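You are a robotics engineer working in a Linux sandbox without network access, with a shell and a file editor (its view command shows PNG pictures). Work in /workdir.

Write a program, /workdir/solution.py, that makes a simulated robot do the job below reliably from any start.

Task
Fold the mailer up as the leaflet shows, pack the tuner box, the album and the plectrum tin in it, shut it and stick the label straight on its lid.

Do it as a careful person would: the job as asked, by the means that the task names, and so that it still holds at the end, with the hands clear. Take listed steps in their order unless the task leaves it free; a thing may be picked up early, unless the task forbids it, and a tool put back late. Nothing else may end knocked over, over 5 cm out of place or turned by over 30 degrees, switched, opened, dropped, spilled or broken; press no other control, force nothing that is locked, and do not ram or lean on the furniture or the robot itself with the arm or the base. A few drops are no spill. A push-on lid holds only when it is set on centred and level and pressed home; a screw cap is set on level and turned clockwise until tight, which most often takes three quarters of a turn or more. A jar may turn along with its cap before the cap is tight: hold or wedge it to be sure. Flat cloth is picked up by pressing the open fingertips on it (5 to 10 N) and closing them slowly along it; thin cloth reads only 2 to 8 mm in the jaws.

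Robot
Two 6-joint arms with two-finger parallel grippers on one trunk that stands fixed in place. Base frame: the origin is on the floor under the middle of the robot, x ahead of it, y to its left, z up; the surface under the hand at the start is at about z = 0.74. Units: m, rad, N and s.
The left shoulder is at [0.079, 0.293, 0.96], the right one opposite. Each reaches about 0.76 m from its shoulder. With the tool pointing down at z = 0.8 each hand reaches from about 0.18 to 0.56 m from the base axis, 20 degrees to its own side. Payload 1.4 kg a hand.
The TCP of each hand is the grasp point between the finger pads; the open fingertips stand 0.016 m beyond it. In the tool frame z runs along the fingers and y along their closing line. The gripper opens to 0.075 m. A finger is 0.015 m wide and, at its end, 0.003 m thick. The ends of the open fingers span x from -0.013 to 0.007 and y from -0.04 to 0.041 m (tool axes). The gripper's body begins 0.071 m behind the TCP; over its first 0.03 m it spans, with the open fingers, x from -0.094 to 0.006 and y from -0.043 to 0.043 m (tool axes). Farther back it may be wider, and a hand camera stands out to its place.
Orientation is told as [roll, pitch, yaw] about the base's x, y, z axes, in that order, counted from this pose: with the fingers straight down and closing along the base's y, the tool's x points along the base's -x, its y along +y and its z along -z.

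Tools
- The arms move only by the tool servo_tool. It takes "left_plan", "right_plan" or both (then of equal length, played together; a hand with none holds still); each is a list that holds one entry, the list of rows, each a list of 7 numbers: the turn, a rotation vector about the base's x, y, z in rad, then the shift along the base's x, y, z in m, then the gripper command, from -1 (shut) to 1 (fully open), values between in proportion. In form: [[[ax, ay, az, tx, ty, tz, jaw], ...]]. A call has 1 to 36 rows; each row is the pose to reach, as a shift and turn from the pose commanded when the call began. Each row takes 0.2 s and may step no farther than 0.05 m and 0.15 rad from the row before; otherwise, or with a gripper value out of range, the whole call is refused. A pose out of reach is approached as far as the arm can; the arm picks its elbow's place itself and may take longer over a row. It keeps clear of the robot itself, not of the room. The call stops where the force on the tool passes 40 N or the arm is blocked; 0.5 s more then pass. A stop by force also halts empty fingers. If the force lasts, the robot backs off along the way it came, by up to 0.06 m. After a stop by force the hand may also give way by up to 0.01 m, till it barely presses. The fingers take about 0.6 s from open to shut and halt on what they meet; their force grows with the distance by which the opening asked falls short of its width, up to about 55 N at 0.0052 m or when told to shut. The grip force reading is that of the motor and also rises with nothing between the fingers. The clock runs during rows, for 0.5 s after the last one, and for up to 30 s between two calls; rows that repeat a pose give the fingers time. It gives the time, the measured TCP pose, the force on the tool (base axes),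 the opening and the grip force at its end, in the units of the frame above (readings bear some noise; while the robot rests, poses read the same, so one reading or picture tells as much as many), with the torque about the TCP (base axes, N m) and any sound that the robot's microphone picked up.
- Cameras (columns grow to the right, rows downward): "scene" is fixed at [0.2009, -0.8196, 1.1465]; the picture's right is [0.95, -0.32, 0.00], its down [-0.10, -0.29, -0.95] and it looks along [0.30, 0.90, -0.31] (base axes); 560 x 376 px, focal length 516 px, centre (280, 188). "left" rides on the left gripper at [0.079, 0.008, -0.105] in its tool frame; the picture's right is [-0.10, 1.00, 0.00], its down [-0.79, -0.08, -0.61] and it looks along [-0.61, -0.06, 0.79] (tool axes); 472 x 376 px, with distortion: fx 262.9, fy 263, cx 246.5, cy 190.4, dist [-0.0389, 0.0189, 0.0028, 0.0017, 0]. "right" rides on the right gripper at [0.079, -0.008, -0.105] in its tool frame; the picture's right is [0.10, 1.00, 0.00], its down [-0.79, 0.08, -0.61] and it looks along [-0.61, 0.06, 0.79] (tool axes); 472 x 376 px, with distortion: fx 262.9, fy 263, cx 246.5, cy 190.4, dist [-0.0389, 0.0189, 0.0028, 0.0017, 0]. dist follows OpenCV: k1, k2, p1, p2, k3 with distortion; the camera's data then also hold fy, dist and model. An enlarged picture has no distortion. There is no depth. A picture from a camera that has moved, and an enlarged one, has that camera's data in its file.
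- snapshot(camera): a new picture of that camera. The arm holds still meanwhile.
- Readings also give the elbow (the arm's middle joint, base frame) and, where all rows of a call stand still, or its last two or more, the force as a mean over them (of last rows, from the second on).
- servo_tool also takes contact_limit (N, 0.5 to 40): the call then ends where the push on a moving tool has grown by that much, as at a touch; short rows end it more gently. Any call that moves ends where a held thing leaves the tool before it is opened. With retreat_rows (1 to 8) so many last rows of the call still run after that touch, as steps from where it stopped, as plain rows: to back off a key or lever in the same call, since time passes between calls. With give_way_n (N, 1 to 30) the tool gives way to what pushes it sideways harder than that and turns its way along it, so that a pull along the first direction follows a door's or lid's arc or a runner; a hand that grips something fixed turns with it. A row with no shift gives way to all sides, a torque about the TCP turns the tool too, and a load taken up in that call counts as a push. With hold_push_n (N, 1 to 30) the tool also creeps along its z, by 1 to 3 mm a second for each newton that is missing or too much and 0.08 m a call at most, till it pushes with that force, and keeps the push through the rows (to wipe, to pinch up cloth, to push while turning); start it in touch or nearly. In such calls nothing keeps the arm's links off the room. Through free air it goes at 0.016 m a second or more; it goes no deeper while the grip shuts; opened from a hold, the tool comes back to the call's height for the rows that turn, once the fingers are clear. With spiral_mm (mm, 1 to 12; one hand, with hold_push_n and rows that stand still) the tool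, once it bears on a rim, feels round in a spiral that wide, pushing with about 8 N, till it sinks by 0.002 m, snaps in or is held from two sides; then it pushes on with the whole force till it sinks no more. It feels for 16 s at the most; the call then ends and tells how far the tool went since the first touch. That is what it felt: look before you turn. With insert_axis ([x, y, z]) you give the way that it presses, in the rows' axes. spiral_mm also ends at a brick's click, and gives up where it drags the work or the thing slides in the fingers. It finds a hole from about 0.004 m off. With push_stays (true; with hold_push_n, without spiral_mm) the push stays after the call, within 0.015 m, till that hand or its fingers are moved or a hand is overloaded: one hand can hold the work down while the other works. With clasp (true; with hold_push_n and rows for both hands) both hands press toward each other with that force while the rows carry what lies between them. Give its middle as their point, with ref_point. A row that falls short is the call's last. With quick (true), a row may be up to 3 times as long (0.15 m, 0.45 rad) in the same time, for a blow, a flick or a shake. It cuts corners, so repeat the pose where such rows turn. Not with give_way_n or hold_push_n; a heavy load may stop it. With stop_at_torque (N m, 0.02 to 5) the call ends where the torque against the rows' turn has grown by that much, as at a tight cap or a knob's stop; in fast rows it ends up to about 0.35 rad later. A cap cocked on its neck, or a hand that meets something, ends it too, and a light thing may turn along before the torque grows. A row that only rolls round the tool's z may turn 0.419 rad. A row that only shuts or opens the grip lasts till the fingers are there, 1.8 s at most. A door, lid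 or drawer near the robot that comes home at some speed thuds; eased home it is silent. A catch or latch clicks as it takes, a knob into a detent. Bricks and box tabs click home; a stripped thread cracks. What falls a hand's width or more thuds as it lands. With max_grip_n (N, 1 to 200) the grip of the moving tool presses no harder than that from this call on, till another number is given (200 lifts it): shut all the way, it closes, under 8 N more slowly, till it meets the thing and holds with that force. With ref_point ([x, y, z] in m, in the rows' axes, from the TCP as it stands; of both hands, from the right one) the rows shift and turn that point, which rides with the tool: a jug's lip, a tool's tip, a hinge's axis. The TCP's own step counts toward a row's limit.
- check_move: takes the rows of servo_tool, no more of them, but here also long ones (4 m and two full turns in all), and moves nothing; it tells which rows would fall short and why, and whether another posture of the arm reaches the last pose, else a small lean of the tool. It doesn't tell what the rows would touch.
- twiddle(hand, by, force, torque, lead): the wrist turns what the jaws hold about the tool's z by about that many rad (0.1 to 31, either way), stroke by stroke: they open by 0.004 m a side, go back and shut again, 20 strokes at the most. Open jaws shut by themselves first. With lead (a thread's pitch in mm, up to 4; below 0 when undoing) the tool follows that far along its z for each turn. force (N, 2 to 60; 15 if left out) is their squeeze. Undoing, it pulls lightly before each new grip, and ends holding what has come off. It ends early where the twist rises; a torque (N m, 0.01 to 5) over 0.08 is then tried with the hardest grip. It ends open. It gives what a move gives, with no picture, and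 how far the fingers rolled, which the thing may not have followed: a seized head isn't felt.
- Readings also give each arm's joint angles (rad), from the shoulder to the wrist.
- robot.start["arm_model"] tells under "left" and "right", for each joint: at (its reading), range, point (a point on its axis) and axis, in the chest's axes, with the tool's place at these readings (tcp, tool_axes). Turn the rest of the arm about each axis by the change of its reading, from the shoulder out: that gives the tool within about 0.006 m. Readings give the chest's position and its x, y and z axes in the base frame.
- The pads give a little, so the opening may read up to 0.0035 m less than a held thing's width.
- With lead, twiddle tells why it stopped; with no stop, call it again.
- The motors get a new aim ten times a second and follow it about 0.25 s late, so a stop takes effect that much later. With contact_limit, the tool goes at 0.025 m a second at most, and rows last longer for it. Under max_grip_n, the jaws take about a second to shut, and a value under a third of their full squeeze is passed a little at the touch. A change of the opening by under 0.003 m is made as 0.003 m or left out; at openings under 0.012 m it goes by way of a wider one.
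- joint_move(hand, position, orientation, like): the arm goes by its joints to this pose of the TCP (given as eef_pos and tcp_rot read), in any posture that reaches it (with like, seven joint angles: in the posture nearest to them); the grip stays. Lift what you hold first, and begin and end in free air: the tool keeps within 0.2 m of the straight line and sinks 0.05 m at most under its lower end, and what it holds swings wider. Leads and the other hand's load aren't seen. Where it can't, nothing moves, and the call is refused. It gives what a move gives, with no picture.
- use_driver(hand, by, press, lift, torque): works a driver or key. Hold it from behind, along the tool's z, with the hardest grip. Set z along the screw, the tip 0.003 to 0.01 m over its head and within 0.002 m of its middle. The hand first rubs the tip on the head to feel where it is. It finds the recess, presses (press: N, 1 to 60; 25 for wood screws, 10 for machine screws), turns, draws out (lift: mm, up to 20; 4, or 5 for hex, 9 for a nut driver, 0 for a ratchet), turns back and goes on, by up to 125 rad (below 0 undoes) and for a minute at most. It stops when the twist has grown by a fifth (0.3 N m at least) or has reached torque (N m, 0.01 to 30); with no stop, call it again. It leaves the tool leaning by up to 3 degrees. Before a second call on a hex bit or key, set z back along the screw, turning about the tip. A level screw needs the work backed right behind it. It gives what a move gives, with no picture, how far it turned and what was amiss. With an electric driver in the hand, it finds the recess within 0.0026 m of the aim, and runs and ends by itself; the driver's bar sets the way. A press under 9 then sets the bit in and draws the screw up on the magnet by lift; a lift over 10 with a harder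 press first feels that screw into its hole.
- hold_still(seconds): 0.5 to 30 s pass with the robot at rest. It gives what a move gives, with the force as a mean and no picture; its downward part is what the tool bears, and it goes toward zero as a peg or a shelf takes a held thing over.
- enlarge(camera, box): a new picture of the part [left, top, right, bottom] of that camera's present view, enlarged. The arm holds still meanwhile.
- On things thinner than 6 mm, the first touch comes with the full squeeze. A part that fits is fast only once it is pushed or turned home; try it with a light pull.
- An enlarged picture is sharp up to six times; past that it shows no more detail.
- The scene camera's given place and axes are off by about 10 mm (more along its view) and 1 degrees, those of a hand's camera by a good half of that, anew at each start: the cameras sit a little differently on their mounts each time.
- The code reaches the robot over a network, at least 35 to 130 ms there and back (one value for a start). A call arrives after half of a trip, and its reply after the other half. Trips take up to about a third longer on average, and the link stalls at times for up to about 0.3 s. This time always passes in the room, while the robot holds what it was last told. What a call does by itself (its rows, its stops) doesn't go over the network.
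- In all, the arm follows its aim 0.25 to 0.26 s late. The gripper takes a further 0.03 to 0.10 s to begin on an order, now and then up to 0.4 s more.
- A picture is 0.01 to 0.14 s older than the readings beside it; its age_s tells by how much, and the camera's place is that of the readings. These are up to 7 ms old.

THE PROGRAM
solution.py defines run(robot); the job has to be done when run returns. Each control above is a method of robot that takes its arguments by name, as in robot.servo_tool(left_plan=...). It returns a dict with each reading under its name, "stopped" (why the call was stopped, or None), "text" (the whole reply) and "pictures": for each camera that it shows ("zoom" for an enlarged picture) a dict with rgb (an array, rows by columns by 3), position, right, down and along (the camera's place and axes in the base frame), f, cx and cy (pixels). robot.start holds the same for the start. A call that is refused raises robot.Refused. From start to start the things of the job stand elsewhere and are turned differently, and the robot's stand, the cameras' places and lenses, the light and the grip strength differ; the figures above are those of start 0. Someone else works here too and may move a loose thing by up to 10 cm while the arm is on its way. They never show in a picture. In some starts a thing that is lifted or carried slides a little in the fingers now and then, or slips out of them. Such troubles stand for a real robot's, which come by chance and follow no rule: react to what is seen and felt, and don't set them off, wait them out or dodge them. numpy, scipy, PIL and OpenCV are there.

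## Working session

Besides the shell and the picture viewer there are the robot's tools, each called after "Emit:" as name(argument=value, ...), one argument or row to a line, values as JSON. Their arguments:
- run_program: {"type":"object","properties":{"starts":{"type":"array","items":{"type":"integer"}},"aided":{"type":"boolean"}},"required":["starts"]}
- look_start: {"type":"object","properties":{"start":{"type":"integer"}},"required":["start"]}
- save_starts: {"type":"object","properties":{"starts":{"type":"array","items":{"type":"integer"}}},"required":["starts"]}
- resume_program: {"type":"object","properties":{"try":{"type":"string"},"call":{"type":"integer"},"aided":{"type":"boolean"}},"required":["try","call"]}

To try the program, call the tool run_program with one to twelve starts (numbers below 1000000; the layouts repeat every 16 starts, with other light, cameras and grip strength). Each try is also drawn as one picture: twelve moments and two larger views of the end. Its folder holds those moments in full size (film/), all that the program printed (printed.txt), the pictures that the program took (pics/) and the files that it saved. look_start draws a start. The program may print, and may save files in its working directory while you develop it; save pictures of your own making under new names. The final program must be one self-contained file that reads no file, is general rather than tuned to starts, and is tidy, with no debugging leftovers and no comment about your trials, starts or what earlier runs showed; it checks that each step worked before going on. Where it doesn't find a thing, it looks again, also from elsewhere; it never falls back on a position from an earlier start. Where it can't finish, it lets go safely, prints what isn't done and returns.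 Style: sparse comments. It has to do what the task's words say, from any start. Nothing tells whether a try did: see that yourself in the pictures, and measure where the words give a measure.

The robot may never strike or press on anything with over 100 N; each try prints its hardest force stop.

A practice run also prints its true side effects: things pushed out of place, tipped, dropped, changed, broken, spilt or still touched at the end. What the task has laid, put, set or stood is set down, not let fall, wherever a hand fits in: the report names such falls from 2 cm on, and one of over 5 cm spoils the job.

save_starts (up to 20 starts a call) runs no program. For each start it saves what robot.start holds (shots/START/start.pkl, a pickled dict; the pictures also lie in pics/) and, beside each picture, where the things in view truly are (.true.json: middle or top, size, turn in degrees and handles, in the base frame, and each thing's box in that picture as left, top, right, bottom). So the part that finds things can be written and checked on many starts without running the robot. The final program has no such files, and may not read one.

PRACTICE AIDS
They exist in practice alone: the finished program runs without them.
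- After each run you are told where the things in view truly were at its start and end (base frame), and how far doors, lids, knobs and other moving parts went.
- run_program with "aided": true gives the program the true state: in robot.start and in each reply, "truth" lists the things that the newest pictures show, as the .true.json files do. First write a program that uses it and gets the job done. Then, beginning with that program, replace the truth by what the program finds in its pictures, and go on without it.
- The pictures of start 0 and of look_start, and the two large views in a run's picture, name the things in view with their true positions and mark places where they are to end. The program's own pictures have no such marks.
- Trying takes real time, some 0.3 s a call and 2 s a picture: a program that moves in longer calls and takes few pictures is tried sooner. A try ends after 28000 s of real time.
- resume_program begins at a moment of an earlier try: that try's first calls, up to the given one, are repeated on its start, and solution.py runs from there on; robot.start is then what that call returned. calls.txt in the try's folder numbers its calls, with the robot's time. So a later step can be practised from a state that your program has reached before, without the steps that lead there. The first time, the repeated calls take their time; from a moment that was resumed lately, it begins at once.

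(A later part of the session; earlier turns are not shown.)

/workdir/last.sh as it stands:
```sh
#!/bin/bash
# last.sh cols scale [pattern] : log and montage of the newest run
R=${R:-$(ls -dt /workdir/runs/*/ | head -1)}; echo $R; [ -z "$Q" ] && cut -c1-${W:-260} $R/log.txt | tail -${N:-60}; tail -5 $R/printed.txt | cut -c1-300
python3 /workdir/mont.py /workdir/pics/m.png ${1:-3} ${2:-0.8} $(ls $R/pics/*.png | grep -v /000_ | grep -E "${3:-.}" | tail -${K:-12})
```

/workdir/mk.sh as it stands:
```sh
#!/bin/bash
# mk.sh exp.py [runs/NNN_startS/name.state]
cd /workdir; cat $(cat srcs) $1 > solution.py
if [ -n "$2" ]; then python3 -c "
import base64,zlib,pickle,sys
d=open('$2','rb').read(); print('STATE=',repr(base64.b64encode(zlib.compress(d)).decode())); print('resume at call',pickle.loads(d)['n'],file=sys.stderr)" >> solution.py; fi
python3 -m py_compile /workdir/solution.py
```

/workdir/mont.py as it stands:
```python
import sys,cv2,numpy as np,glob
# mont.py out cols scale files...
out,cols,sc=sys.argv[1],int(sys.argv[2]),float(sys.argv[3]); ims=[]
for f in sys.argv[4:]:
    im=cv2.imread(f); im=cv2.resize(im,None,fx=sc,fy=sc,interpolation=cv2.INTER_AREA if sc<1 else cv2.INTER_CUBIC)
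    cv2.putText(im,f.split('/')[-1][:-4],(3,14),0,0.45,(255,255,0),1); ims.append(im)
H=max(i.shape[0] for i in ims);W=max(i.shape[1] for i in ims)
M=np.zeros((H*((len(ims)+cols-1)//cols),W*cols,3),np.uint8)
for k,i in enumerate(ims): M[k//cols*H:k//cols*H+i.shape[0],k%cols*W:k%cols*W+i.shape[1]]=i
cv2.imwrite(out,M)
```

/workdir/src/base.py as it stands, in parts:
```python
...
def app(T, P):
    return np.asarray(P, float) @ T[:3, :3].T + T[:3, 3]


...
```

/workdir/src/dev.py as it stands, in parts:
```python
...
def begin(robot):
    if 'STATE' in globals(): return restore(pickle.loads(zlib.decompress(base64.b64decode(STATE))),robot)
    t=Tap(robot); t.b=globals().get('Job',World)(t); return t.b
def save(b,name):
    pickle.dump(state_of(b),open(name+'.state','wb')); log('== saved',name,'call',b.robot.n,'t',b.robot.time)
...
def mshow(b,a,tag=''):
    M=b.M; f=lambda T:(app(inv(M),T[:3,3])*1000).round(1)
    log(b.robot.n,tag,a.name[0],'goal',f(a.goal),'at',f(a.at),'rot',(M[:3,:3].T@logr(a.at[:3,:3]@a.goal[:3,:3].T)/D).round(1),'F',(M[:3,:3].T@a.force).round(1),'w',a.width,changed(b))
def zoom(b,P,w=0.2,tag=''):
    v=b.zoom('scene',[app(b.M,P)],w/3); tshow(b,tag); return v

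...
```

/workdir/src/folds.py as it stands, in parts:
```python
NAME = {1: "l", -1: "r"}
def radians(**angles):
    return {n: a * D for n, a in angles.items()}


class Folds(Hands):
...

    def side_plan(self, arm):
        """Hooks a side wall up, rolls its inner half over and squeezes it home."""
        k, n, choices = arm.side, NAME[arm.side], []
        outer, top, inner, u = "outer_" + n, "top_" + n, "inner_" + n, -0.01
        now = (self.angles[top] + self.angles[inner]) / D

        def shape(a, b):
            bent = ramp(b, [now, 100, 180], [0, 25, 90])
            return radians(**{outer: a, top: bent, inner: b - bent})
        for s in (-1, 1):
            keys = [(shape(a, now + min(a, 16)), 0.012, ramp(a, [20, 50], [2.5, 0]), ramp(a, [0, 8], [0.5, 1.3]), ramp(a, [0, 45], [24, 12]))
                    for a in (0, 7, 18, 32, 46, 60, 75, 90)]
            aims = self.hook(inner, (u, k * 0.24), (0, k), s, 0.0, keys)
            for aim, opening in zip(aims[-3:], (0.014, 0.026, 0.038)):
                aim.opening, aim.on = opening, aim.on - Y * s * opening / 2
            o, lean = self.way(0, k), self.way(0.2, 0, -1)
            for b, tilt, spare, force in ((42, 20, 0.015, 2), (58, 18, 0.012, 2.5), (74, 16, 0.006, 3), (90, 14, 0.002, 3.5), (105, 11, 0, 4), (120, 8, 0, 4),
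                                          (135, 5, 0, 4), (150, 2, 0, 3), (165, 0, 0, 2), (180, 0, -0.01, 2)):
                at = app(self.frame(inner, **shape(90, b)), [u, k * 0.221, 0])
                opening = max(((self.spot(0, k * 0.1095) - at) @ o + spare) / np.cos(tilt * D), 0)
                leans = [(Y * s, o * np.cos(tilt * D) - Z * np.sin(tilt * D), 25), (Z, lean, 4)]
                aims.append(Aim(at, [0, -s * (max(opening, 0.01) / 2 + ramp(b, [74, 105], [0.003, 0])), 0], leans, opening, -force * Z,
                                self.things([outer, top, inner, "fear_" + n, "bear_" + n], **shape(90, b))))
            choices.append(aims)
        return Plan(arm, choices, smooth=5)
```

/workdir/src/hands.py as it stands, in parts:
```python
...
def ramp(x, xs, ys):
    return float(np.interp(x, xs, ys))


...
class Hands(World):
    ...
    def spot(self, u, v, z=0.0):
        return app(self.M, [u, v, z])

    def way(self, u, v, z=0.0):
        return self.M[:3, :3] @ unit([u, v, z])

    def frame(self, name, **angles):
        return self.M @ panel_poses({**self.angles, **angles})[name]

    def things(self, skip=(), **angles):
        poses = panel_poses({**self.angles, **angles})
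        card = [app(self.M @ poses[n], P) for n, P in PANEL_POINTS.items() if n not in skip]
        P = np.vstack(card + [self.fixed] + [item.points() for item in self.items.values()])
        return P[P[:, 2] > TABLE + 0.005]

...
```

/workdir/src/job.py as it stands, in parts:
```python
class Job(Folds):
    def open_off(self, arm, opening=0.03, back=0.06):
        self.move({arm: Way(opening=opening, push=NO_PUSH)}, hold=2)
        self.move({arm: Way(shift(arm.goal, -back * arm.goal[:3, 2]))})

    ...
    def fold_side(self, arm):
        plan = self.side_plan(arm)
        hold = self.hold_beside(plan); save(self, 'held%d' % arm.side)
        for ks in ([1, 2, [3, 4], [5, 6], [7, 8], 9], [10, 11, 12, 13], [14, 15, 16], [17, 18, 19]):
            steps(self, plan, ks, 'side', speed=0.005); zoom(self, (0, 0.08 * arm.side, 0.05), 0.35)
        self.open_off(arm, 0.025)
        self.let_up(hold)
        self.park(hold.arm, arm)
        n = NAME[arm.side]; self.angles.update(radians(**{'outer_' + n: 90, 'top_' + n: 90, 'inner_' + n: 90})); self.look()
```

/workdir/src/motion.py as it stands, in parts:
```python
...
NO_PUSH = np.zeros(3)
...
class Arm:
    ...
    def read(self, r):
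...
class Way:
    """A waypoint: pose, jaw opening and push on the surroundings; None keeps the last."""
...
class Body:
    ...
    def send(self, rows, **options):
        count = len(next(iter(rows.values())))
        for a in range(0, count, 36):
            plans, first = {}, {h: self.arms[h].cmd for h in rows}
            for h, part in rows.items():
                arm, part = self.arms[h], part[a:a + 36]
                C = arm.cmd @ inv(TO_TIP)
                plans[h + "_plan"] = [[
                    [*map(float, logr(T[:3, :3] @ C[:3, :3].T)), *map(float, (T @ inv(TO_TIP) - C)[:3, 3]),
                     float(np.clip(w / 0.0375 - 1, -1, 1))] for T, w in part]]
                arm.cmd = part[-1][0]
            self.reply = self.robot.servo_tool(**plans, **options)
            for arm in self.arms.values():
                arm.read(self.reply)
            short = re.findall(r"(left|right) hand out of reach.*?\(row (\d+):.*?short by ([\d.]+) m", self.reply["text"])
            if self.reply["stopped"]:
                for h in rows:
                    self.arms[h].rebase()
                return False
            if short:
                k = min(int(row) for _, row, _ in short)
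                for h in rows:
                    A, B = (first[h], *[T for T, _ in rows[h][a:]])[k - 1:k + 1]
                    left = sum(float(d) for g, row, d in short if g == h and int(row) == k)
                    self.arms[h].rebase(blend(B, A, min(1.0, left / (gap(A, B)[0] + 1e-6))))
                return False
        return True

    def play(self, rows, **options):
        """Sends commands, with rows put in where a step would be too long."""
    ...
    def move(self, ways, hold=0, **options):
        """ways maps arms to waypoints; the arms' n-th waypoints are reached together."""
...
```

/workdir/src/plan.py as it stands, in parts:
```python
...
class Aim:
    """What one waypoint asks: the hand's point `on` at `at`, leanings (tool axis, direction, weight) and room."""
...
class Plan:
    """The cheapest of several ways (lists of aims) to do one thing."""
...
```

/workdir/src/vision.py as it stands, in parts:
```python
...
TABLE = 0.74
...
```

```bash
cd /workdir && N=120 W=250 K=6 ./last.sh 3 0.8 zoom | grep -v travel
```

```text
/workdir/runs/047_start3/
[ 0. 12.  0.  2.  5. 14.  9.  2.  1.  2.  1. 22.  0.  0.  0.  5. 23.  7.]
  look 147 3 share 0.81 moved [ 3. -0.] -0.5 err [0.5 3.8] 1.5 back 102/102.2(0.0) lid 1/0.1(0.0) wing_l 26/23.7(0.7)
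150 wing l goal [ 32.3 118.8 106.8] at [ 37.2 125.9 106.9] rot [2.9 0.6 1.6] F [ 4.7 -1.1  9.3] w 0.0025 {'front': 85.9, 'back': 98.7, 'lid': 7.2, 'inner_l': 41.1, 'top_l': -3.3, 'fear_l': -8.0}
154 over l goal [-33.9 118.3  53.8] at [-28.6 119.9  60.5] rot [-0.1 -3.   0.2] F [-0.8  2.2 12.2] w 0.0022 {'top_l': -1.4, 'bear_l': -7.8, 'lid': 12.3, 'back': 141.1}
  look 157 3 share 0.66 moved [-17.  -6.] -7.7 err [1.2 1.6] 0.8 back 139/141.8(0.4) lid 16/12.0(0.4) bear_l 2/-10.4(0.2) wing_l 26/-1.1(0.0)
    158  {'wing_l': -1.1, 'bear_l': -27.8, 'lid': 4.8, 'back': 147.9} ([0.37, 0.012, 0.741], -107.0, 0)
  look 165 3 share 0.88 moved [25.  6.] 6.6 err [2.3 0.1] 0.4 back 88/87.8(0.4) lid 1/1.3(0.4) bear_l -14/None(0.9) wing_l 1/1.7(1.0) bear_r -13/-13.4(0.8)
== saved back call 165 t 343.1
[ 0.  0.  0.  0.  0. 10.  6. 12.  0.  0.  3.] [109. 106. 106.   0.   0.   9.   7.  12.   1.   0.   3.]
   sight left 0.63 [-3.7 -2.6  0.2]
   sight right 0.72 [-4.  -0.7 -3. ]
    180  {'fear_l': 151.0, 'fear_r': 12.7, 'front': 87.5, 'inner_r': 19.6, 'bear_r': -13.3, 'back': 80.5} ([0.387, 0.013, 0.742], -102.0, 0)
    183  {'fear_r': 147.9, 'fear_l': 91.6, 'front': 82.5, 'bear_l': -13.4, 'back': 78.9} ([0.391, 0.012, 0.743], -98.0, 1)
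  look 187 3 share 0.77 moved [-7. -6.] -2.5 err [0.1 0.8] -0.2 
  look 195 3 share 0.85 moved [8. 1.] -0.7 err [2.9 1.5] 0.8 front 81/None(0.9) fear_l 88/87.5(0.7) fear_r 87/85.7(0.7)
== saved fears call 195 t 421.1
[0. 0. 1. 0. 0. 0. 0. 0. 0. 0. 0. 0. 1. 2.] 2.7662431722110092 1
   sight left 0.67 [-2.8 -1.2 -4.3]
    208  {'bear_l': 153.0, 'fear_r': 85.6, 'back': 72.8, 'fear_l': 87.4, 'front': 81.4, 'wing_l': 1.6} ([0.385, 0.011, 0.741], -97.0, 0)
  look 217 3 share 0.84 moved [-0. -0.] -0.1 err [2.5 0.3] 0.7 back 74/72.9(0.5) bear_l 89/88.5(0.7)
== saved bear1 call 217 t 477.6
[  2.  15. 102.  21.   9.   5.   3.   1.   0.   0.   0.   0.   0.   1.] 5.6387390463127485 1
   sight right 0.71 [-0.7 -0.   0.1]
    230  {'bear_r': 158.1, 'bear_l': 88.5, 'back': 71.7} ([0.385, 0.011, 0.741], -97.0, 0)
  look 239 3 share 0.84 moved [-1.  0.] -0.1 err [1.6 0.8] 0.6 back 71/None(0.5) bear_r 93/91.5(0.8)
== saved bear-1 call 239 t 537.6
[12.  0.  1.  0.  1.  0.  0.]
   sight left 0.58 [2.5 4.5 6.3]
    247  {'wing_l': -1.3, 'lid': 1.4, 'back': 90.0} ([0.378, 0.007, 0.743], -96.0, 1)
  look 253 3 share 0.85 moved [-6. -4.] 0.9 err [2.1 1.2] 0.4 back 88/88.9(0.6) lid 1/1.5(0.4)
== saved stood call 253 t 575.4
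[5. 5. 5. 5. 3. 3. 2. 2. 3. 3. 2. 2. 2. 1. 1. 1. 1. 1. 1. 1.] 2.5126838786252126 0
   sight left 0.58 [-5.5  4.3  0.1]
== saved held1 call 264 t 602.2
265 ('side', 1) l goal [-14.4 237.2  27.4] at [-17.9 236.6  24.7] rot [-0.   0.3 -0.2] F [1.  0.8 2. ] w 0.0 {'bear_r': 91.5, 'back': 88.8}
266 ('side', 2) l goal [-14.4 228.2  27.4] at [-21.2 224.   23.8] rot [-0.5  1.2 -0.3] F [ 2.7  2.3 -0.4] w 0.0 {}
267 ('side', [3, 4]) l goal [-16.  196.1  70.3] at [-22.4 193.8  62.7] rot [-0.5  1.5 -0.2] F [ 1.7  0.6 -1.8] w 0.0 {'inner_l': 62.0, 'top_l': 2.1, 'outer_l': 9.7}
268 ('side', [5, 6]) l goal [-16.  153.8 100.7] at [-18.3 150.5  98.3] rot [-0.9  0.6 -0.2] F [1.1 1.1 0.2] w 0.0 {'inner_l': 43.3, 'top_l': -2.2}
269 ('side', [7, 8]) l goal [-16.2 112.6 102.9] at [-18.4 109.8 100.2] rot [-0.3  0.6  0.4] F [3.1 0.  0.2] w 0.027 {'outer_l': 0.3}
270 ('side', 9) l goal [-15.6  91.2  93.8] at [-20.4  91.2  90.1] rot [0.1 1.2 0.2] F [ 2.8 -0.2 -0.1] w 0.0378 {}
    271  {} ([0.378, 0.007, 0.741], -96.0, 0)
272 ('side', 10) l goal [-16.1 109.   95.8] at [-23.4 110.   88.6] rot [ 0.8  1.2 -0.6] F [ 2.  -0.7  0.1] w 0.0475 {}
273 ('side', 11) l goal [-16.1 103.1  86.8] at [-25.7 109.3  74.9] rot [1.4 2.2 0.5] F [-0.9  0.   1.3] w 0.0526 {}
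274 ('side', 12) l goal [-16.1  97.1  76.9] at [-26.5 103.7  65.2] rot [1.4 2.6 0.5] F [-1.7  1.3 -0.7] w 0.0526 {}
275 ('side', 13) l goal [-16.1  92.2  66.4] at [-27.5  99.9  53.5] rot [1.8 2.7 0.7] F [-2.8  1.6  0.4] w 0.0497 {}
    276  {} ([0.378, 0.007, 0.741], -96.0, 0)
277 ('side', 14) l goal [-16.   89.9  56.6] at [-28.8  98.   43.6] rot [1.6 2.7 0.4] F [-1.7  2.1 -0.5] w 0.0468 {}
278 ('side', 15) l goal [-16.   91.3  46.7] at [-29.1  99.8  33.9] rot [1.6 3.  0.6] F [-1.8  1.3  0.2] w 0.0436 {}
279 ('side', 16) l goal [-16.1  94.   37.9] at [-28.7 102.   25.4] rot [1.6 2.8 0.5] F [-1.4  1.9  0.6] w 0.0378 {}
    280  {} ([0.378, 0.007, 0.741], -96.0, 0)
281 ('side', 17) l goal [-16.   98.   30.6] at [-27.2 103.6  21. ] rot [1.1 2.4 0.2] F [-2.1  1.2  1. ] w 0.031 {}
282 ('side', 18) l goal [-16.  102.9  25.1] at [-23.8 106.9  18. ] rot [0.7 1.6 0.2] F [-1.   2.5  0.7] w 0.0212 {}
283 ('side', 19) l goal [-16.  108.4  21.8] at [-22.5 104.4  16.1] rot [-0.5  1.2 -0.5] F [-0.3 -1.5  6.4] w 0.0022 {'fear_l': 90.8}
    284  {} ([0.379, 0.009, 0.741], -97.0, 0)
  look 293 3 share 0.75 moved [0. 2.] -0.8 err [1.5 0.8] 0.6 inner_l 90/43.1(0.0)
== saved side1 call 293 t 648.4
```

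View /workdir/pics/m.png

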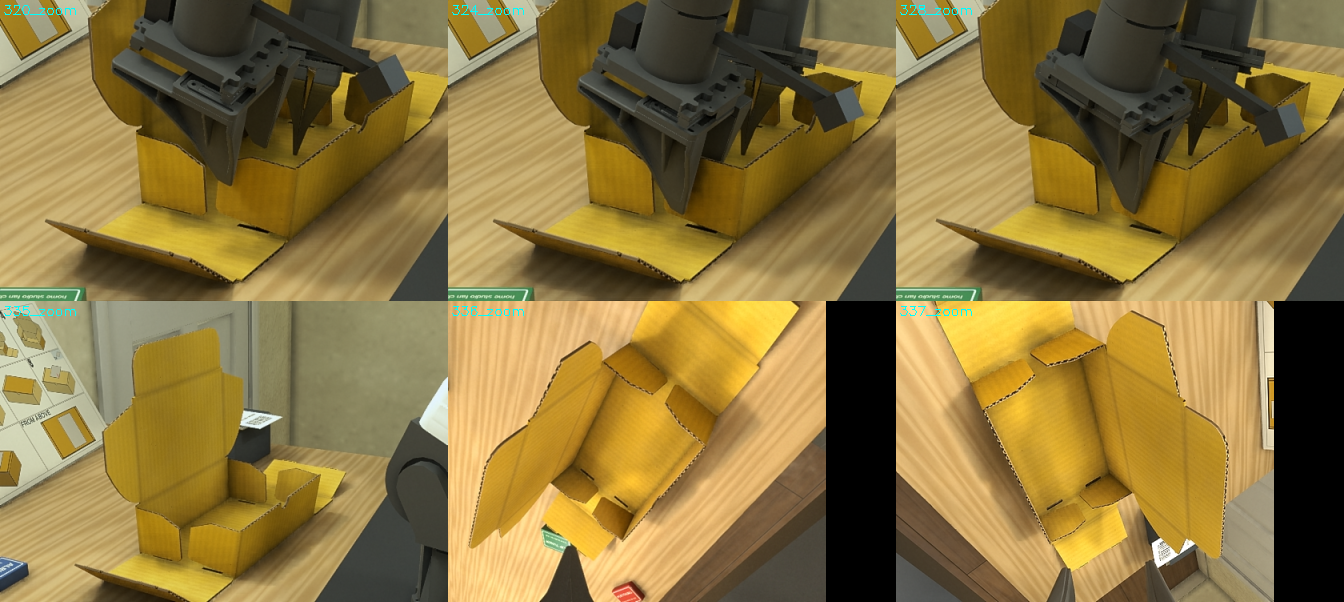

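```bash
cd /workdir && python3 - <<'E'
s=open('src/folds.py').read()
a=s.index("    def side_plan")
s=s[:a]+'''    def side_plan(self, arm):
        """Pushes a side wall up from below, rolls its inner half over and squeezes it home between the fingers."""
        k, n, choices = arm.side, NAME[arm.side], []
        outer, top, inner, u = "outer_" + n, "top_" + n, "inner_" + n, -0.008
        now = (self.angles[top] + self.angles[inner]) / D
        o, lean = self.way(0, k), self.way(0.2, 0, -1)

        def shape(a, b):
            bent = ramp(b, [now, 100, 180], [0, 25, 90])
            return radians(**{outer: a, top: bent, inner: b - bent})
        edge = app(self.frame(inner), [u, k * 0.242, 0])
        start = edge + (0.008 - 0.35 * (edge[2] - TABLE - 0.006)) * o
        start[2] = TABLE + 0.006
        for s in (-1, 1):
            def aim(at, tilt, things, opening=0.0, push=NO_PUSH, face=0.003, touch=True):
                leans = [(Y * s, o * np.cos(tilt * D) - Z * np.sin(tilt * D), 20), (Z, lean, 3)]
                return Aim(at, [0, -s * (opening / 2 + face), 0], leans, opening, push, things, touch=touch)

            def rest(a, b):
                return self.things([outer, top, inner, "fear_" + n, "bear_" + n], **shape(a, b))
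            aims = [aim(start + 0.04 * o + 0.055 * Z, 40, self.things(), touch=False), aim(start, 40, rest(0, now)),
                    aim(self.spot(u, k * 0.188, 0.008), 40, rest(8, 60), push=-2.5 * o)]
            for a, opening in ((20, 0), (35, 0), (50, 0), (65, 0.014), (80, 0.026), (91, 0.038)):
                T = self.frame(outer, **shape(a, now))
                aims.append(aim(app(T, [u, k * 0.175, 0]), ramp(a, [20, 80], [40, 24]), rest(a, now), opening, 2.5 * T[:3, 2]))
            for b, tilt, spare, force in ((50, 26, 0.02, 1.5), (63, 28, 0.016, 2.5), (76, 26, 0.01, 3), (90, 22, 0.004, 3.5), (105, 17, 0, 4),
                                          (120, 12, 0, 4), (135, 7, 0, 4), (150, 3, 0, 3), (165, 0, 0, 2), (180, 0, -0.01, 2)):
                at = app(self.frame(inner, **shape(90, b)), [u, k * 0.221, 0])
                opening = max(((self.spot(0, k * 0.1095) - at) @ o + spare) / np.cos(tilt * D), 0)
                push = -force * (Z + ramp(b, [50, 90], [1, 0]) * o)
                aims.append(aim(at, tilt, rest(90, b), opening, push, ramp(b, [76, 105, 165, 180], [0.003, 0, 0, 0.005])))
            choices.append(aims)
        return Plan(arm, choices, smooth=5)
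'''
open('src/folds.py','w').write(s)
s=open('src/job.py').read()
s=s.replace("([1, 2, [3, 4], [5, 6], [7, 8], 9], [10, 11, 12, 13], [14, 15, 16], [17, 18, 19])","([1, 2], [3, 4, 5], [[6, 7], 8], [9, 10, 11, 12], [13, 14, 15], [16, 17, 18])")
s=s.replace("zoom(self, (0, 0.08 * arm.side, 0.05), 0.35)","zoom(self, (0, 0.12 * arm.side, 0.05), 0.35)")
s=s.replace("        self.open_off(arm, 0.025)\n","        self.move({arm: Way()}, hold=5); mshow(self, arm, 'crimp')\n        self.open_off(arm, 0.025)\n")
open('src/job.py','w').write(s)
E
cat > exp/e34.py <<'E'
def run(robot):
    b=begin(robot); L,R=b.left,b.right
    b.fold_side(L); save(b,'side1')
E
./mk.sh exp/e34.py runs/047_start3/stood.state
```

```text
resume at call 253
```

Emit:
resume_program(
  try="047_start3",
  call=253,
  aided=true,
)

```text
start 3: the program crashed; ended at 624 s after 27 calls; force stops 0; side effects: ml box is still touched; ml box left inner is still touched; picture: runs/048_start3/film.png
truly, at the start (base frame, m): mailer middle [0.364, -0.008, 0.741], turned -90.0 degrees; tuner box middle [0.432, 0.293, 0.749], turned 22.0 degrees; mailer inside top [0.368, -0.008, 0.743], turned -90.0 degrees; album middle [0.573, 0.24, 0.748], turned 86.0 degrees; plectrum tin middle [0.256, 0.31, 0.748], turned -111.0 degrees; label middle [0.484, -0.266, 0.815], turned -97.0 degrees; mailer front wall middle [0.266, -0.007, 0.741], turned to 0.0 degrees (shut 90.0, open 0.0); mailer right front ear middle [0.266, -0.142, 0.741], turned to -0.0 degrees (shut 90.0, open 0.0); mailer left inner wall middle [0.365, 0.201, 0.741], turned to 0.0 degrees (shut 90.0, open 0.0); mailer right outer wall middle [0.362, -0.148, 0.741], turned to 0.0 degrees (shut 90.0, open 0.0); mailer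 left wall top middle [0.365, 0.167, 0.741], turned to 0.0 degrees (shut 90.0, open 0.0); mailer right wall top middle [0.362, -0.183, 0.741], turned to 0.0 degrees (shut 90.0, open 0.0); mailer left outer wall middle [0.365, 0.132, 0.741], turned to 0.0 degrees (shut 90.0, open 0.0); mailer left front ear middle [0.268, 0.128, 0.741], turned to -0.0 degrees (shut 90.0, open 0.0); mailer right inner wall middle [0.362, -0.217, 0.741], turned to 0.0 degrees (shut 90.0, open 0.0); mailer back wall middle [0.462, -0.009, 0.741], turned to -0.0 degrees (shut 90.0, open 0.0)
truly, at the end (base frame, m): mailer middle [0.378, 0.007, 0.741], turned -96.0 degrees; tuner box middle [0.432, 0.293, 0.749], turned 22.0 degrees; mailer inside top [0.382, 0.007, 0.743], turned -96.0 degrees; album middle [0.573, 0.24, 0.748], turned 86.0 degrees; plectrum tin middle [0.256, 0.31, 0.748], turned -111.0 degrees; mailer left front ear middle [0.35, 0.116, 0.774], turned to 89.5 degrees (shut 90.0, open 0.0); mailer left inner wall middle [0.387, 0.097, 0.786], turned to 135.4 degrees (shut 90.0, open 0.0); mailer left outer wall middle [0.389, 0.115, 0.773], turned to 89.4 degrees (shut 90.0, open 0.0); mailer left wall top middle [0.389, 0.115, 0.808], turned to 10.4 degrees (shut 90.0, open 0.0); mailer left back ear middle [0.426, 0.108, 0.772], turned to 89.6 degrees (shut 90.0, open 0.0); mailer back wall middle [0.445, 0.0, 0.773], turned to 89.2 degrees (shut 90.0, open 0.0); mailer right back ear middle [0.404, -0.1, 0.772], turned to 91.5 degrees (shut 90.0, open 0.0); mailer front wall middle [0.31, 0.014, 0.773], turned to 85.8 degrees (shut 90.0, open 0.0); mailer right front ear middle [0.329, -0.095, 0.774], turned to 85.5 degrees (shut 90.0, open 0.0); mailer right outer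 wall middle [0.364, -0.132, 0.742], turned to 0.1 degrees (shut 90.0, open 0.0); mailer left lid wing middle [0.458, 0.12, 0.871], turned to -1.3 degrees (shut 90.0, open 0.0)
truly, parts that move: mailer front wall turns from 90 (shut) to 0 (open) degrees: 0 at the start, 0 to 87.6 on the way, 85.8 at the end; mailer right front ear turns from 90 (shut) to 0 (open) degrees: -0 at the start, -8 to 147.9 on the way, 85.5 at the end; mailer left inner wall turns from 90 (shut) to 0 (open) degrees: 0 at the start, 0 to 135.4 on the way, 135.4 at the end; mailer right outer wall turns from 90 (shut) to 0 (open) degrees: 0 at the start, 0 to 0.8 on the way, 0.1 at the end; mailer left wall top turns from 90 (shut) to 0 (open) degrees: 0 at the start, -3.3 to 10.5 on the way, 10.4 at the end; mailer right wall top turns from 90 (shut) to 0 (open) degrees: 0 at the start, -0.8 to 0 on the way, -0.7 at the end; mailer left outer wall turns from 90 (shut) to 0 (open) degrees: 0 at the start, 0 to 89.9 on the way, 89.4 at the end; mailer left front ear turns from 90 (shut) to 0 (open) degrees: -0 at the start, -10.5 to 151 on the way, 89.5 at the end
Traceback (most recent call last):
  File "solution.py", line 1671, in run
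    b.fold_side(L); save(b,'side1')
    ~~~~~~~~~~~^^^
  File "solution.py", line 1536, in fold_side
    steps(self, plan, ks, 'side', speed=0.005); zoom(self, (0, 0.12 * arm.side, 0.05), 0.35)
    ~~~~~^^^^^^^^^^^^^^^^^^^^^^^^^^^^^^^^^^^^^
  File "solution.py", line 1652, in steps
    if not ok: raise Failed(tag)
               ^^^^^^^^^^^^^^^^^
<run_path>.Failed: side
```

```bash
cd /workdir && N=120 W=250 K=9 ./last.sh 3 0.8 zoom | grep -v travel
```

```text
/workdir/runs/048_start3/
[4. 4. 4. 4. 3. 3. 2. 2. 2. 2. 2. 2. 2. 1. 1. 1. 0. 0. 0.] 2.49966159523603 0
   sight left 0.57 [-4.9  5.5  0.7]
== saved held1 call 262 t 600.4
263 ('side', 1) l goal [-13.5 230.3   4.9] at [-14.2 230.8   2.7] rot [-0.2  0.2  0.5] F [-1.   0.1  0.5] w 0.0 {'inner_l': 41.0, 'top_l': -1.6, 'back': 88.8, 'bear_r': 91.5, 'front': 81.4, 'fear_r': 85.5, 'lid': 1.5, 'fear_l': 87.4}
264 ('side', 2) l goal [-13.4 195.3   6.9] at [-17.5 191.8   6.9] rot [-0.9  0.7  0.1] F [ 1.7  1.8 -1.3] w 0.0 {'inner_l': 57.1, 'top_l': 0.4, 'outer_l': 1.2, 'bear_l': 88.4}
    265  {} ([0.378, 0.007, 0.741], -96.0, 0)
266 ('side', 3) l goal [-13.4 178.8  21.9] at [-14.9 181.9  20.4] rot [0.  0.3 0.5] F [ 1.3  3.5 -0.9] w 0.0 {'inner_l': 59.0, 'outer_l': 9.6}
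267 ('side', 4) l goal [-13.4 171.2  37.7] at [-14.4 174.1  37.8] rot [-0.1  0.1  0.5] F [ 1.8  2.8 -1.1] w 0.0 {'top_l': 2.0, 'outer_l': 23.8}
268 ('side', 5) l goal [-13.4 159.7  51. ] at [-14.8 161.1  52.9] rot [-0.6  0.3  0.6] F [ 1.4  5.1 -0.4] w 0.0 {'inner_l': 62.8, 'outer_l': 38.2}
    269  {} ([0.378, 0.007, 0.741], -96.0, 0)
270 ('side', [6, 7]) l goal [-13.4 140.7  61.5] at [-14.  131.6  67.5] rot [-2.6 -0.2 -0.8] F [2.1 2.5 2.3] w 0.0259 {'top_l': 4.4, 'inner_l': 65.6, 'outer_l': 74.3, 'wing_l': -1.4}
271 ('side', 8) l goal [-13.6 133.5  60.5] at [-13.9 123.1  67.1] rot [-2.8 -0.3 -0.8] F [1.9 2.2 2.1] w 0.0378 {'top_l': 3.5, 'inner_l': 62.0, 'outer_l': 84.8, 'fear_l': 88.5}
    272  {} ([0.378, 0.007, 0.741], -96.0, 0)
273 ('side', 9) l goal [-13.4 110.2  86.5] at [-19.7 105.1  84.8] rot [-1.3  1.3 -0.6] F [-0.4  1.4 -1.3] w 0.0605 {'inner_l': 56.1, 'top_l': 2.0}
274 ('side', 10) l goal [-13.7 105.2  77.1] at [-20.3 101.5  72.5] rot [-0.9  1.6 -0.4] F [-1.1  1.9  2.2] w 0.0634 {'top_l': 4.8, 'inner_l': 72.9, 'outer_l': 81.7}
275 ('side', 11) l goal [-13.6 100.1  69.7] at [-20.2  98.3  62.8] rot [-0.5  1.6 -0.2] F [1.  0.3 2.6] w 0.0605 {'top_l': 8.4, 'inner_l': 85.7, 'fear_l': 87.6, 'outer_l': 80.5}
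276 ('side', 12) l goal [-13.6  94.5  62.7] at [-20.3  97.5  53.9] rot [0.8 1.8 0.7] F [-2.   1.3  1.6] w 0.0544 {'top_l': 10.5, 'inner_l': 100.0, 'outer_l': 79.1}
    277  {} ([0.378, 0.007, 0.741], -96.0, 0)
278 ('side', 13) l goal [-13.5  91.1  54.7] at [-19.8  89.9  49.8] rot [-0.6  1.4  0. ] F [-2.1  0.1  3.8] w 0.049 {'inner_l': 103.7, 'fear_l': 99.3, 'outer_l': 85.0, 'front': 82.7}
279 ('side', 14) l goal [-13.5  92.5  45.8] at [-19.6  85.1  47.2] rot [-2.2  1.4 -0.6] F [-3.8  1.6  8.5] w 0.0454 {'inner_l': 110.1, 'top_l': 4.6, 'fear_l': 105.9, 'outer_l': 89.9, 'bear_l': 89.6, 'front': 84.4}
  !! call 280 stopped: stopped in row 2 (left hand): the held thing left the tool; the commanded pose is now the measured one
280 ('side', 15) l goal [-20.6  95.6  32. ] at [-20.6  95.6  32. ] rot [0. 0. 0.] F [-0.3 -0.3  1.7] w 0.0382 {'fear_l': 89.5, 'inner_l': 135.4, 'top_l': 10.4, 'front': 85.8}
    ~~~~~^^^^^^^^^^^^^^^^^^^^^^^^^^^^^^^^^^^^^
  File "solution.py", line 1652, in steps
    if not ok: raise Failed(tag)
               ^^^^^^^^^^^^^^^^^
<run_path>.Failed: side
```

View /workdir/pics/m.png

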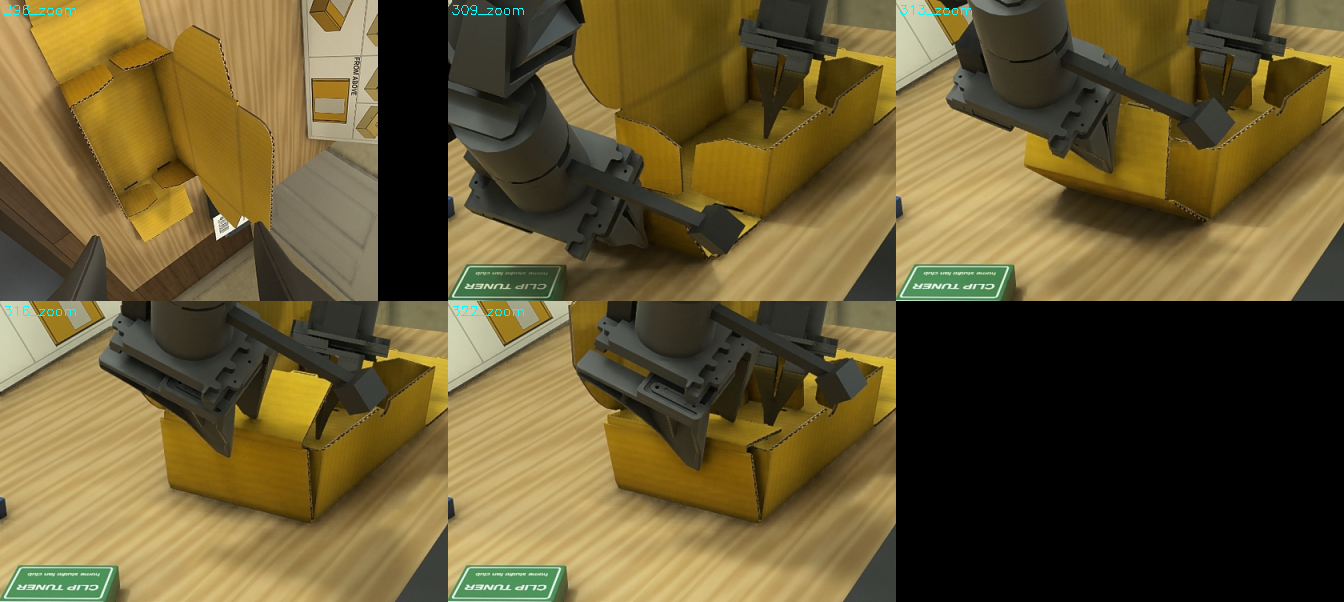

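```bash
cd /workdir && python3 - <<'E'
s=open('src/motion.py').read()
s=s.replace('''            if self.reply["stopped"]:
                for h in rows:
''','''            let_go = re.search(r"row (\\d+).*left the tool", self.reply["stopped"] or "")
            if let_go:
                for h in rows:
                    self.arms[h].cmd = self.arms[h].reported
                done = a + min(int(let_go[1]), count - a - 1)
                return self.play({h: part[done:] for h, part in rows.items()}, **options)
            if self.reply["stopped"]:
                for h in rows:
''')
open('src/motion.py','w').write(s)
s=open('src/folds.py').read()
s=s.replace("((50, 26, 0.02, 1.5), (63, 28, 0.016, 2.5), (76, 26, 0.01, 3), (90, 22, 0.004, 3.5), (105, 17, 0, 4),\n                                          (120, 12, 0, 4), (135, 7, 0, 4),","((50, 27, 0.018, 1.5), (63, 30, 0.012, 2), (76, 28, 0.003, 2.5), (90, 23, -0.002, 3), (105, 17, -0.002, 3.5),\n                                          (120, 12, -0.002, 4), (135, 7, -0.001, 4),")
open('src/folds.py','w').write(s)
E
cat > exp/e34.py <<'E'
def run(robot):
    b=begin(robot); L,R=b.left,b.right
    b.fold_side(L); save(b,'side1')
    b.fold_side(R); save(b,'side-1')
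E
./mk.sh exp/e34.py runs/047_start3/stood.state
```

```text
resume at call 253
```

Emit:
resume_program(
  try="047_start3",
  call=253,
  aided=true,
)

```text
start 3: the program ran to its end; ended at 723 s after 89 calls; force stops 0; side effects: none; picture: runs/049_start3/film.png
truly, at the start (base frame, m): mailer middle [0.364, -0.008, 0.741], turned -90.0 degrees; tuner box middle [0.432, 0.293, 0.749], turned 22.0 degrees; mailer inside top [0.368, -0.008, 0.743], turned -90.0 degrees; album middle [0.573, 0.24, 0.748], turned 86.0 degrees; plectrum tin middle [0.256, 0.31, 0.748], turned -111.0 degrees; label middle [0.484, -0.266, 0.815], turned -97.0 degrees; mailer front wall middle [0.266, -0.007, 0.741], turned to 0.0 degrees (shut 90.0, open 0.0); mailer right front ear middle [0.266, -0.142, 0.741], turned to -0.0 degrees (shut 90.0, open 0.0); mailer left inner wall middle [0.365, 0.201, 0.741], turned to 0.0 degrees (shut 90.0, open 0.0); mailer right outer wall middle [0.362, -0.148, 0.741], turned to 0.0 degrees (shut 90.0, open 0.0); mailer left wall top middle [0.365, 0.167, 0.741], turned to 0.0 degrees (shut 90.0, open 0.0); mailer right wall top middle [0.362, -0.183, 0.741], turned to 0.0 degrees (shut 90.0, open 0.0); mailer left outer wall middle [0.365, 0.132, 0.741], turned to 0.0 degrees (shut 90.0, open 0.0); mailer left front ear middle [0.268, 0.128, 0.741], turned to -0.0 degrees (shut 90.0, open 0.0); mailer right inner wall middle [0.362, -0.217, 0.741], turned to 0.0 degrees (shut 90.0, open 0.0); mailer back wall middle [0.462, -0.009, 0.741], turned to -0.0 degrees (shut 90.0, open 0.0)
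truly, at the end (base frame, m): mailer middle [0.373, 0.009, 0.742], turned -100.0 degrees; tuner box middle [0.432, 0.293, 0.749], turned 22.0 degrees; mailer inside top [0.377, 0.008, 0.743], turned -100.0 degrees; album middle [0.573, 0.24, 0.748], turned 86.0 degrees; plectrum tin middle [0.256, 0.31, 0.748], turned -111.0 degrees; label middle [0.484, -0.266, 0.815], turned -97.0 degrees; mailer right inner wall middle [0.355, -0.097, 0.837], turned to 22.5 degrees (shut 90.0, open 0.0); mailer right wall top middle [0.353, -0.111, 0.806], turned to 18.2 degrees (shut 90.0, open 0.0); mailer left inner wall middle [0.395, 0.136, 0.809], turned to 74.4 degrees (shut 90.0, open 0.0); mailer left wall top middle [0.399, 0.161, 0.79], turned to 28.1 degrees (shut 90.0, open 0.0); mailer left front ear middle [0.329, 0.124, 0.784], turned to 87.3 degrees (shut 90.0, open 0.0); mailer right front ear middle [0.294, -0.082, 0.784], turned to 94.0 degrees (shut 90.0, open 0.0); mailer right outer wall middle [0.354, -0.105, 0.772], turned to 77.1 degrees (shut 90.0, open 0.0); mailer left outer wall middle [0.395, 0.138, 0.764], turned to 45.1 degrees (shut 90.0, open 0.0); mailer right back ear middle [0.429, -0.105, 0.783], turned to 94.2 degrees (shut 90.0, open 0.0); mailer right lid wing middle [0.523, -0.139, 0.816], turned to 0.6 degrees (shut 90.0, open 0.0)
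truly, parts that move: mailer front wall turns from 90 (shut) to 0 (open) degrees: 0 at the start, 0 to 82.7 on the way, 50.3 at the end; mailer right front ear turns from 90 (shut) to 0 (open) degrees: -0 at the start, -0 to 160.5 on the way, 94 at the end; mailer left inner wall turns from 90 (shut) to 0 (open) degrees: 0 at the start, 0 to 131.6 on the way, 74.4 at the end; mailer right outer wall turns from 90 (shut) to 0 (open) degrees: 0 at the start, 0 to 133.7 on the way, 77.1 at the end; mailer left wall top turns from 90 (shut) to 0 (open) degrees: 0 at the start, -1.6 to 56.9 on the way, 28.1 at the end; mailer right wall top turns from 90 (shut) to 0 (open) degrees: 0 at the start, -0.8 to 36.8 on the way, 18.2 at the end; mailer left outer wall turns from 90 (shut) to 0 (open) degrees: 0 at the start, 0 to 90.5 on the way, 45.1 at the end; mailer left front ear turns from 90 (shut) to 0 (open) degrees: -0 at the start, -0 to 90 on the way, 87.3 at the end
```

```bash
cd /workdir && N=120 W=250 K=9 ./last.sh 3 0.8 zoom | grep -v travel
```

```text
/workdir/runs/049_start3/
[4. 4. 4. 4. 3. 3. 2. 2. 2. 2. 3. 2. 2. 1. 1. 1. 0. 0. 0.] 2.499404013422291 0
   sight left 0.58 [-5.9  5.4  0.8]
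== saved held1 call 264 t 602.3
265 ('side', 1) l goal [-14.4 230.1   4.9] at [-15.  230.9   2.4] rot [0.1 0.3 0.4] F [-1.7  0.7  1.3] w 0.0 {'inner_l': 41.0, 'top_l': -1.6, 'back': 88.8, 'bear_r': 91.5, 'front': 81.4, 'fear_r': 85.5, 'lid': 1.5, 'fear_l': 87.4}
266 ('side', 2) l goal [-14.4 195.1   6.9] at [-19.3 190.3   5.5] rot [-1.   1.   0.1] F [ 1.   1.9 -1.9] w 0.0 {'inner_l': 57.7, 'top_l': 0.5, 'outer_l': 1.2, 'bear_l': 88.4}
    267  {} ([0.378, 0.007, 0.741], -96.0, 0)
268 ('side', 3) l goal [-14.4 178.5  21.9] at [-16.8 181.1  20.4] rot [-0.   0.5  0.8] F [ 1.3  3.4 -1. ] w 0.0 {'outer_l': 10.7}
269 ('side', 4) l goal [-14.4 170.9  37.8] at [-16.3 173.6  37.1] rot [0.2 0.2 0.5] F [ 1.4  3.7 -1.4] w 0.0 {'top_l': 1.8, 'outer_l': 24.4}
270 ('side', 5) l goal [-14.4 159.5  51.1] at [-15.7 161.6  52.1] rot [-0.3  0.2  0.5] F [0.3 3.9 1.6] w 0.0 {'inner_l': 59.7, 'outer_l': 38.6}
    271  {} ([0.378, 0.007, 0.741], -96.0, 0)
272 ('side', [6, 7]) l goal [-14.4 140.5  61.6] at [-15.1 131.7  67.6] rot [-2.6  0.  -0.8] F [1.4 2.1 1.4] w 0.0259 {'top_l': 3.4, 'inner_l': 61.8, 'outer_l': 75.7, 'wing_l': -1.4}
273 ('side', 8) l goal [-14.5 133.2  60.6] at [-14.7 123.1  66.9] rot [-2.8 -0.2 -0.8] F [1.5 1.7 2. ] w 0.0378 {'top_l': 2.4, 'inner_l': 58.7, 'outer_l': 86.4, 'fear_l': 88.9}
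    274  {} ([0.378, 0.007, 0.741], -96.0, 0)
275 ('side', 9) l goal [-14.3 108.9  86.5] at [-20.  106.9  82.9] rot [-0.7  1.  -0.2] F [ 0.5  0.6 -1. ] w 0.0583 {'inner_l': 53.4, 'top_l': 0.9, 'bear_l': 89.4}
276 ('side', 10) l goal [-14.6 103.   77. ] at [-21.  100.9  71.7] rot [-0.4  1.6  0. ] F [-0.3 -0.   1.7] w 0.0616 {'top_l': 3.5, 'inner_l': 68.5}
277 ('side', 11) l goal [-14.5  96.3  70.3] at [-20.7  95.2  64.3] rot [-0.3  1.4  0. ] F [0.2 0.7 2.4] w 0.0536 {'top_l': 7.7, 'inner_l': 80.3, 'outer_l': 85.5}
278 ('side', 12) l goal [-14.5  91.3  63.4] at [-20.5  93.8  56.4] rot [0.5 1.7 0.7] F [-1.5  0.9  2.2] w 0.0479 {'top_l': 10.1, 'inner_l': 94.6, 'outer_l': 84.6}
    279  {} ([0.378, 0.007, 0.741], -96.0, 0)
280 ('side', 13) l goal [-14.4  89.9  55. ] at [-20.6  91.   48.6] rot [-0.   1.4  0.4] F [-2.   1.2  2.9] w 0.0479 {'inner_l': 105.2, 'outer_l': 89.6}
281 ('side', 14) l goal [-14.4  91.3  46. ] at [-20.7  92.6  38.2] rot [0.2 1.5 0.4] F [-0.9  0.3  2. ] w 0.0421 {'inner_l': 123.4}
282 ('side', 15) l goal [-14.4  94.5  37.9] at [-21.   92.4  32.4] rot [-0.7  1.6  0.4] F [-1.4  0.2  2.4] w 0.0378 {'fear_l': 89.9, 'inner_l': 131.6}
    283  {} ([0.378, 0.007, 0.741], -96.0, 0)
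  !! call 284 stopped: stopped in row 2 (left hand): the held thing left the tool; the commanded pose is now the measured one
285 ('side', 16) l goal [-14.4  99.   31. ] at [-20.   92.2  28.7] rot [-1.4  1.6 -0.8] F [-3.  -0.6  3.9] w 0.0302 {'inner_l': 130.0, 'top_l': 18.8}
286 ('side', 17) l goal [-14.4 103.9  25.7] at [-19.7  96.9  26.8] rot [-1.6  1.6 -0.6] F [-4.6  0.2  6.1] w 0.0212 {'inner_l': 126.0, 'top_l': 35.1}
287 ('side', 18) l goal [-14.4 109.4  22.5] at [-19.5 103.1  24.9] rot [-0.5  1.2 -0.2] F [-4.9 -3.8 16.8] w 0.0083 {'inner_l': 124.8, 'outer_l': 90.5, 'top_l': 54.2, 'front': 82.4}
    288  {} ([0.378, 0.007, 0.741], -96.0, 0)
289 crimp l goal [-14.4 109.4  22.5] at [-19.3 103.2  24.7] rot [-0.6  1.1 -0.1] F [-4.9 -3.5 14.1] w 0.0083 {'inner_l': 122.5, 'top_l': 56.9}
  look 298 3 share 0.68 moved [ 1. -1.] -0.0 err [3.4 0.5] 0.4 outer_l 90/51.3(0.2) top_l 90/28.3(0.0) inner_l 90/74.7(0.0)
== saved side1 call 298 t 650.1
[4. 4. 5. 4. 3. 3. 2. 2. 2. 2. 3. 2. 2. 1. 1. 1. 0. 0. 0.] 2.36412241063609 1
   sight right 0.68 [-5.1 -1.2  1.9]
== saved held-1 call 309 t 676.7
310 ('side', 1) r goal [ -13.  -246.1    6.1] at [ -23.  -250.4    2.3] rot [ 1.6  1.5 -1.1] F [-1.9 -6.7  8. ] w 0.0 {'inner_r': 19.6, 'fear_l': 87.4, 'bear_l': 88.4, 'outer_l': 45.3, 'inner_l': 76.0, 'top_l': 28.2, 'back': 81.3}
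311 ('side', 2) r goal [ -13.2 -192.1    8.1] at [ -20.2 -191.     8.9] rot [ 2.6 -0.1  0.6] F [-0.4 -2.1  1.2] w 0.0 {'inner_r': 42.1, 'top_r': 9.8, 'outer_r': 6.7}
    312  {} ([0.379, 0.005, 0.741], -96.0, 0)
313 ('side', 3) r goal [ -13.  -175.5   23.1] at [ -16.8 -179.1   20.9] rot [ 1.4  0.3 -0.3] F [-1.3 -4.3 -1.6] w 0.0 {'top_r': 10.9, 'outer_r': 15.9}
314 ('side', 4) r goal [ -13.  -167.9   38.9] at [ -16.9 -171.2   37. ] rot [ 1.6  0.1 -0.5] F [-2.  -4.3 -1. ] w 0.0 {'top_r': 7.6, 'inner_r': 32.5, 'outer_r': 32.1}
315 ('side', 5) r goal [ -13.  -156.5   52.2] at [ -15.8 -155.9   52.5] rot [2.4 0.1 0.2] F [-1.1 -3.  -2.4] w 0.0 {'top_r': 2.5, 'inner_r': 22.1, 'outer_r': 51.9}
    316  {} ([0.379, 0.005, 0.741], -96.0, 0)
317 ('side', [6, 7]) r goal [ -13.  -137.4   62.6] at [ -15.6 -134.6   62.1] rot [ 2.6 -0.6  0.3] F [ 0.2 -1.1 -2. ] w 0.0263 {'outer_r': 84.5, 'fear_r': 88.6}
318 ('side', 8) r goal [ -13.1 -130.2   61.7] at [ -15.9 -128.7   61.4] rot [2.8 0.1 0.3] F [-3.9 -7.6  7.5] w 0.0378 {'top_r': 4.3, 'outer_r': 92.8, 'fear_r': 112.7, 'bear_r': 108.1}
    319  {'fear_r': 114.4, 'bear_r': 109.5} ([0.379, 0.005, 0.741], -96.0, 0)
320 ('side', 9) r goal [ -12.9 -105.5   87.2] at [ -26.7 -134.3   61.4] rot [-4.5  2.7 -2.1] F [ 2.  -4.9 -5.5] w 0.059 {'top_r': 5.5, 'fear_r': 118.0, 'inner_l': 74.5, 'bear_r': 111.6}
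321 ('side', 10) r goal [-13.2 -99.8  77.9] at [ -27.8 -122.6   56.5] rot [-3.2  2.9 -1.4] F [-2.5 -7.6  5.2] w 0.0616 {'top_r': 7.0, 'outer_r': 102.4, 'fear_r': 149.2, 'front': 73.4, 'bear_r': 147.5}
322 ('side', 11) r goal [-13.2 -93.2  71.3] at [ -26.8 -115.3   57.2] rot [-2.   2.6 -0.7] F [ -5.1 -13.7  11.8] w 0.054 {'top_r': 12.9, 'outer_r': 105.2, 'fear_r': 151.2, 'front': 70.5, 'bear_r': 150.5}
323 ('side', 12) r goal [-13.1 -88.2  64.5] at [ -25.6 -109.6   58.1] rot [-1.8  2.8 -0.5] F [ -5.3 -12.6  18. ] w 0.0504 {'top_r': 17.3, 'outer_r': 108.6, 'fear_r': 152.3, 'bear_r': 151.5, 'front': 66.1}
    324  {} ([0.373, 0.008, 0.741], -99.0, 0)
325 ('side', 13) r goal [-13.1 -86.9  56.1] at [  -6.7 -103.9   59.6] rot [-0.8 -1.2 -2.2] F [ -3.8 -10.5  16.4] w 0.0472 {'top_r': 20.7, 'outer_r': 112.2, 'bear_r': 155.6, 'fear_r': 156.3, 'front': 60.9}
326 ('side', 14) r goal [-13.1 -88.3  47.2] at [  3.2 -96.4  58.6] rot [ 1.1 -3.9 -2.7] F [-3.1 -8.9 16.9] w 0.0428 {'outer_r': 117.9, 'bear_r': 159.8, 'fear_r': 160.3, 'front': 54.3}
327 ('side', 15) r goal [-13.1 -91.5  39. ] at [  6.2 -88.   55.4] rot [ 2.9 -4.3 -2.4] F [-2.1 -4.9 16.6] w 0.0364 {'top_r': 33.7, 'outer_r': 123.6, 'front': 46.0}
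    328  {} ([0.373, 0.008, 0.741], -99.0, 0)
329 ('side', 16) r goal [-13.  -96.   32.1] at [  6.9 -82.5  53.5] rot [ 5.1 -4.9 -1.1] F [-2.6 -5.3 18. ] w 0.0302 {'top_r': 36.3, 'outer_r': 126.8, 'bear_r': 157.2, 'fear_r': 158.2, 'front': 40.7}
330 ('side', 17) r goal [ -13.  -100.9   26.8] at [  7.4 -76.3  51.9] rot [ 7.  -4.8 -0. ] F [-3.9 -3.4 16.7] w 0.0202 {'outer_r': 128.9, 'bear_r': 152.3, 'fear_r': 153.8, 'front': 36.4}
331 ('side', 18) r goal [ -13.  -106.4   23.6] at [  7.9 -66.6  52.1] rot [ 9.6 -5.7  1.2] F [-4.3  0.6 21. ] w 0.0 {'outer_r': 130.5, 'bear_r': 149.2, 'fear_r': 150.7, 'front': 32.9}
    332  {} ([0.373, 0.008, 0.741], -99.0, 0)
333 crimp r goal [ -13.  -106.4   23.6] at [  7.9 -65.6  51.4] rot [ 9.9 -6.   1.2] F [-4.1  1.6 15.4] w 0.0 {'top_r': 34.0, 'outer_r': 131.8, 'bear_r': 145.3, 'fear_r': 146.9, 'front': 28.3}
  look 342 3 share 0.09 moved [59. -2.] -10.0 err [67.3 -9.5] -5.7 outer_l 90/45.1(0.2) top_l 90/28.1(0.4) inner_l 90/74.4(0.0) outer_r 90/77.1(0.1) top_r 90/18.2(0.2) inner_r 90/22.5(0.1) fear_r 87/94.0(0.0)
== saved side-1 call 342 t 722.8
```

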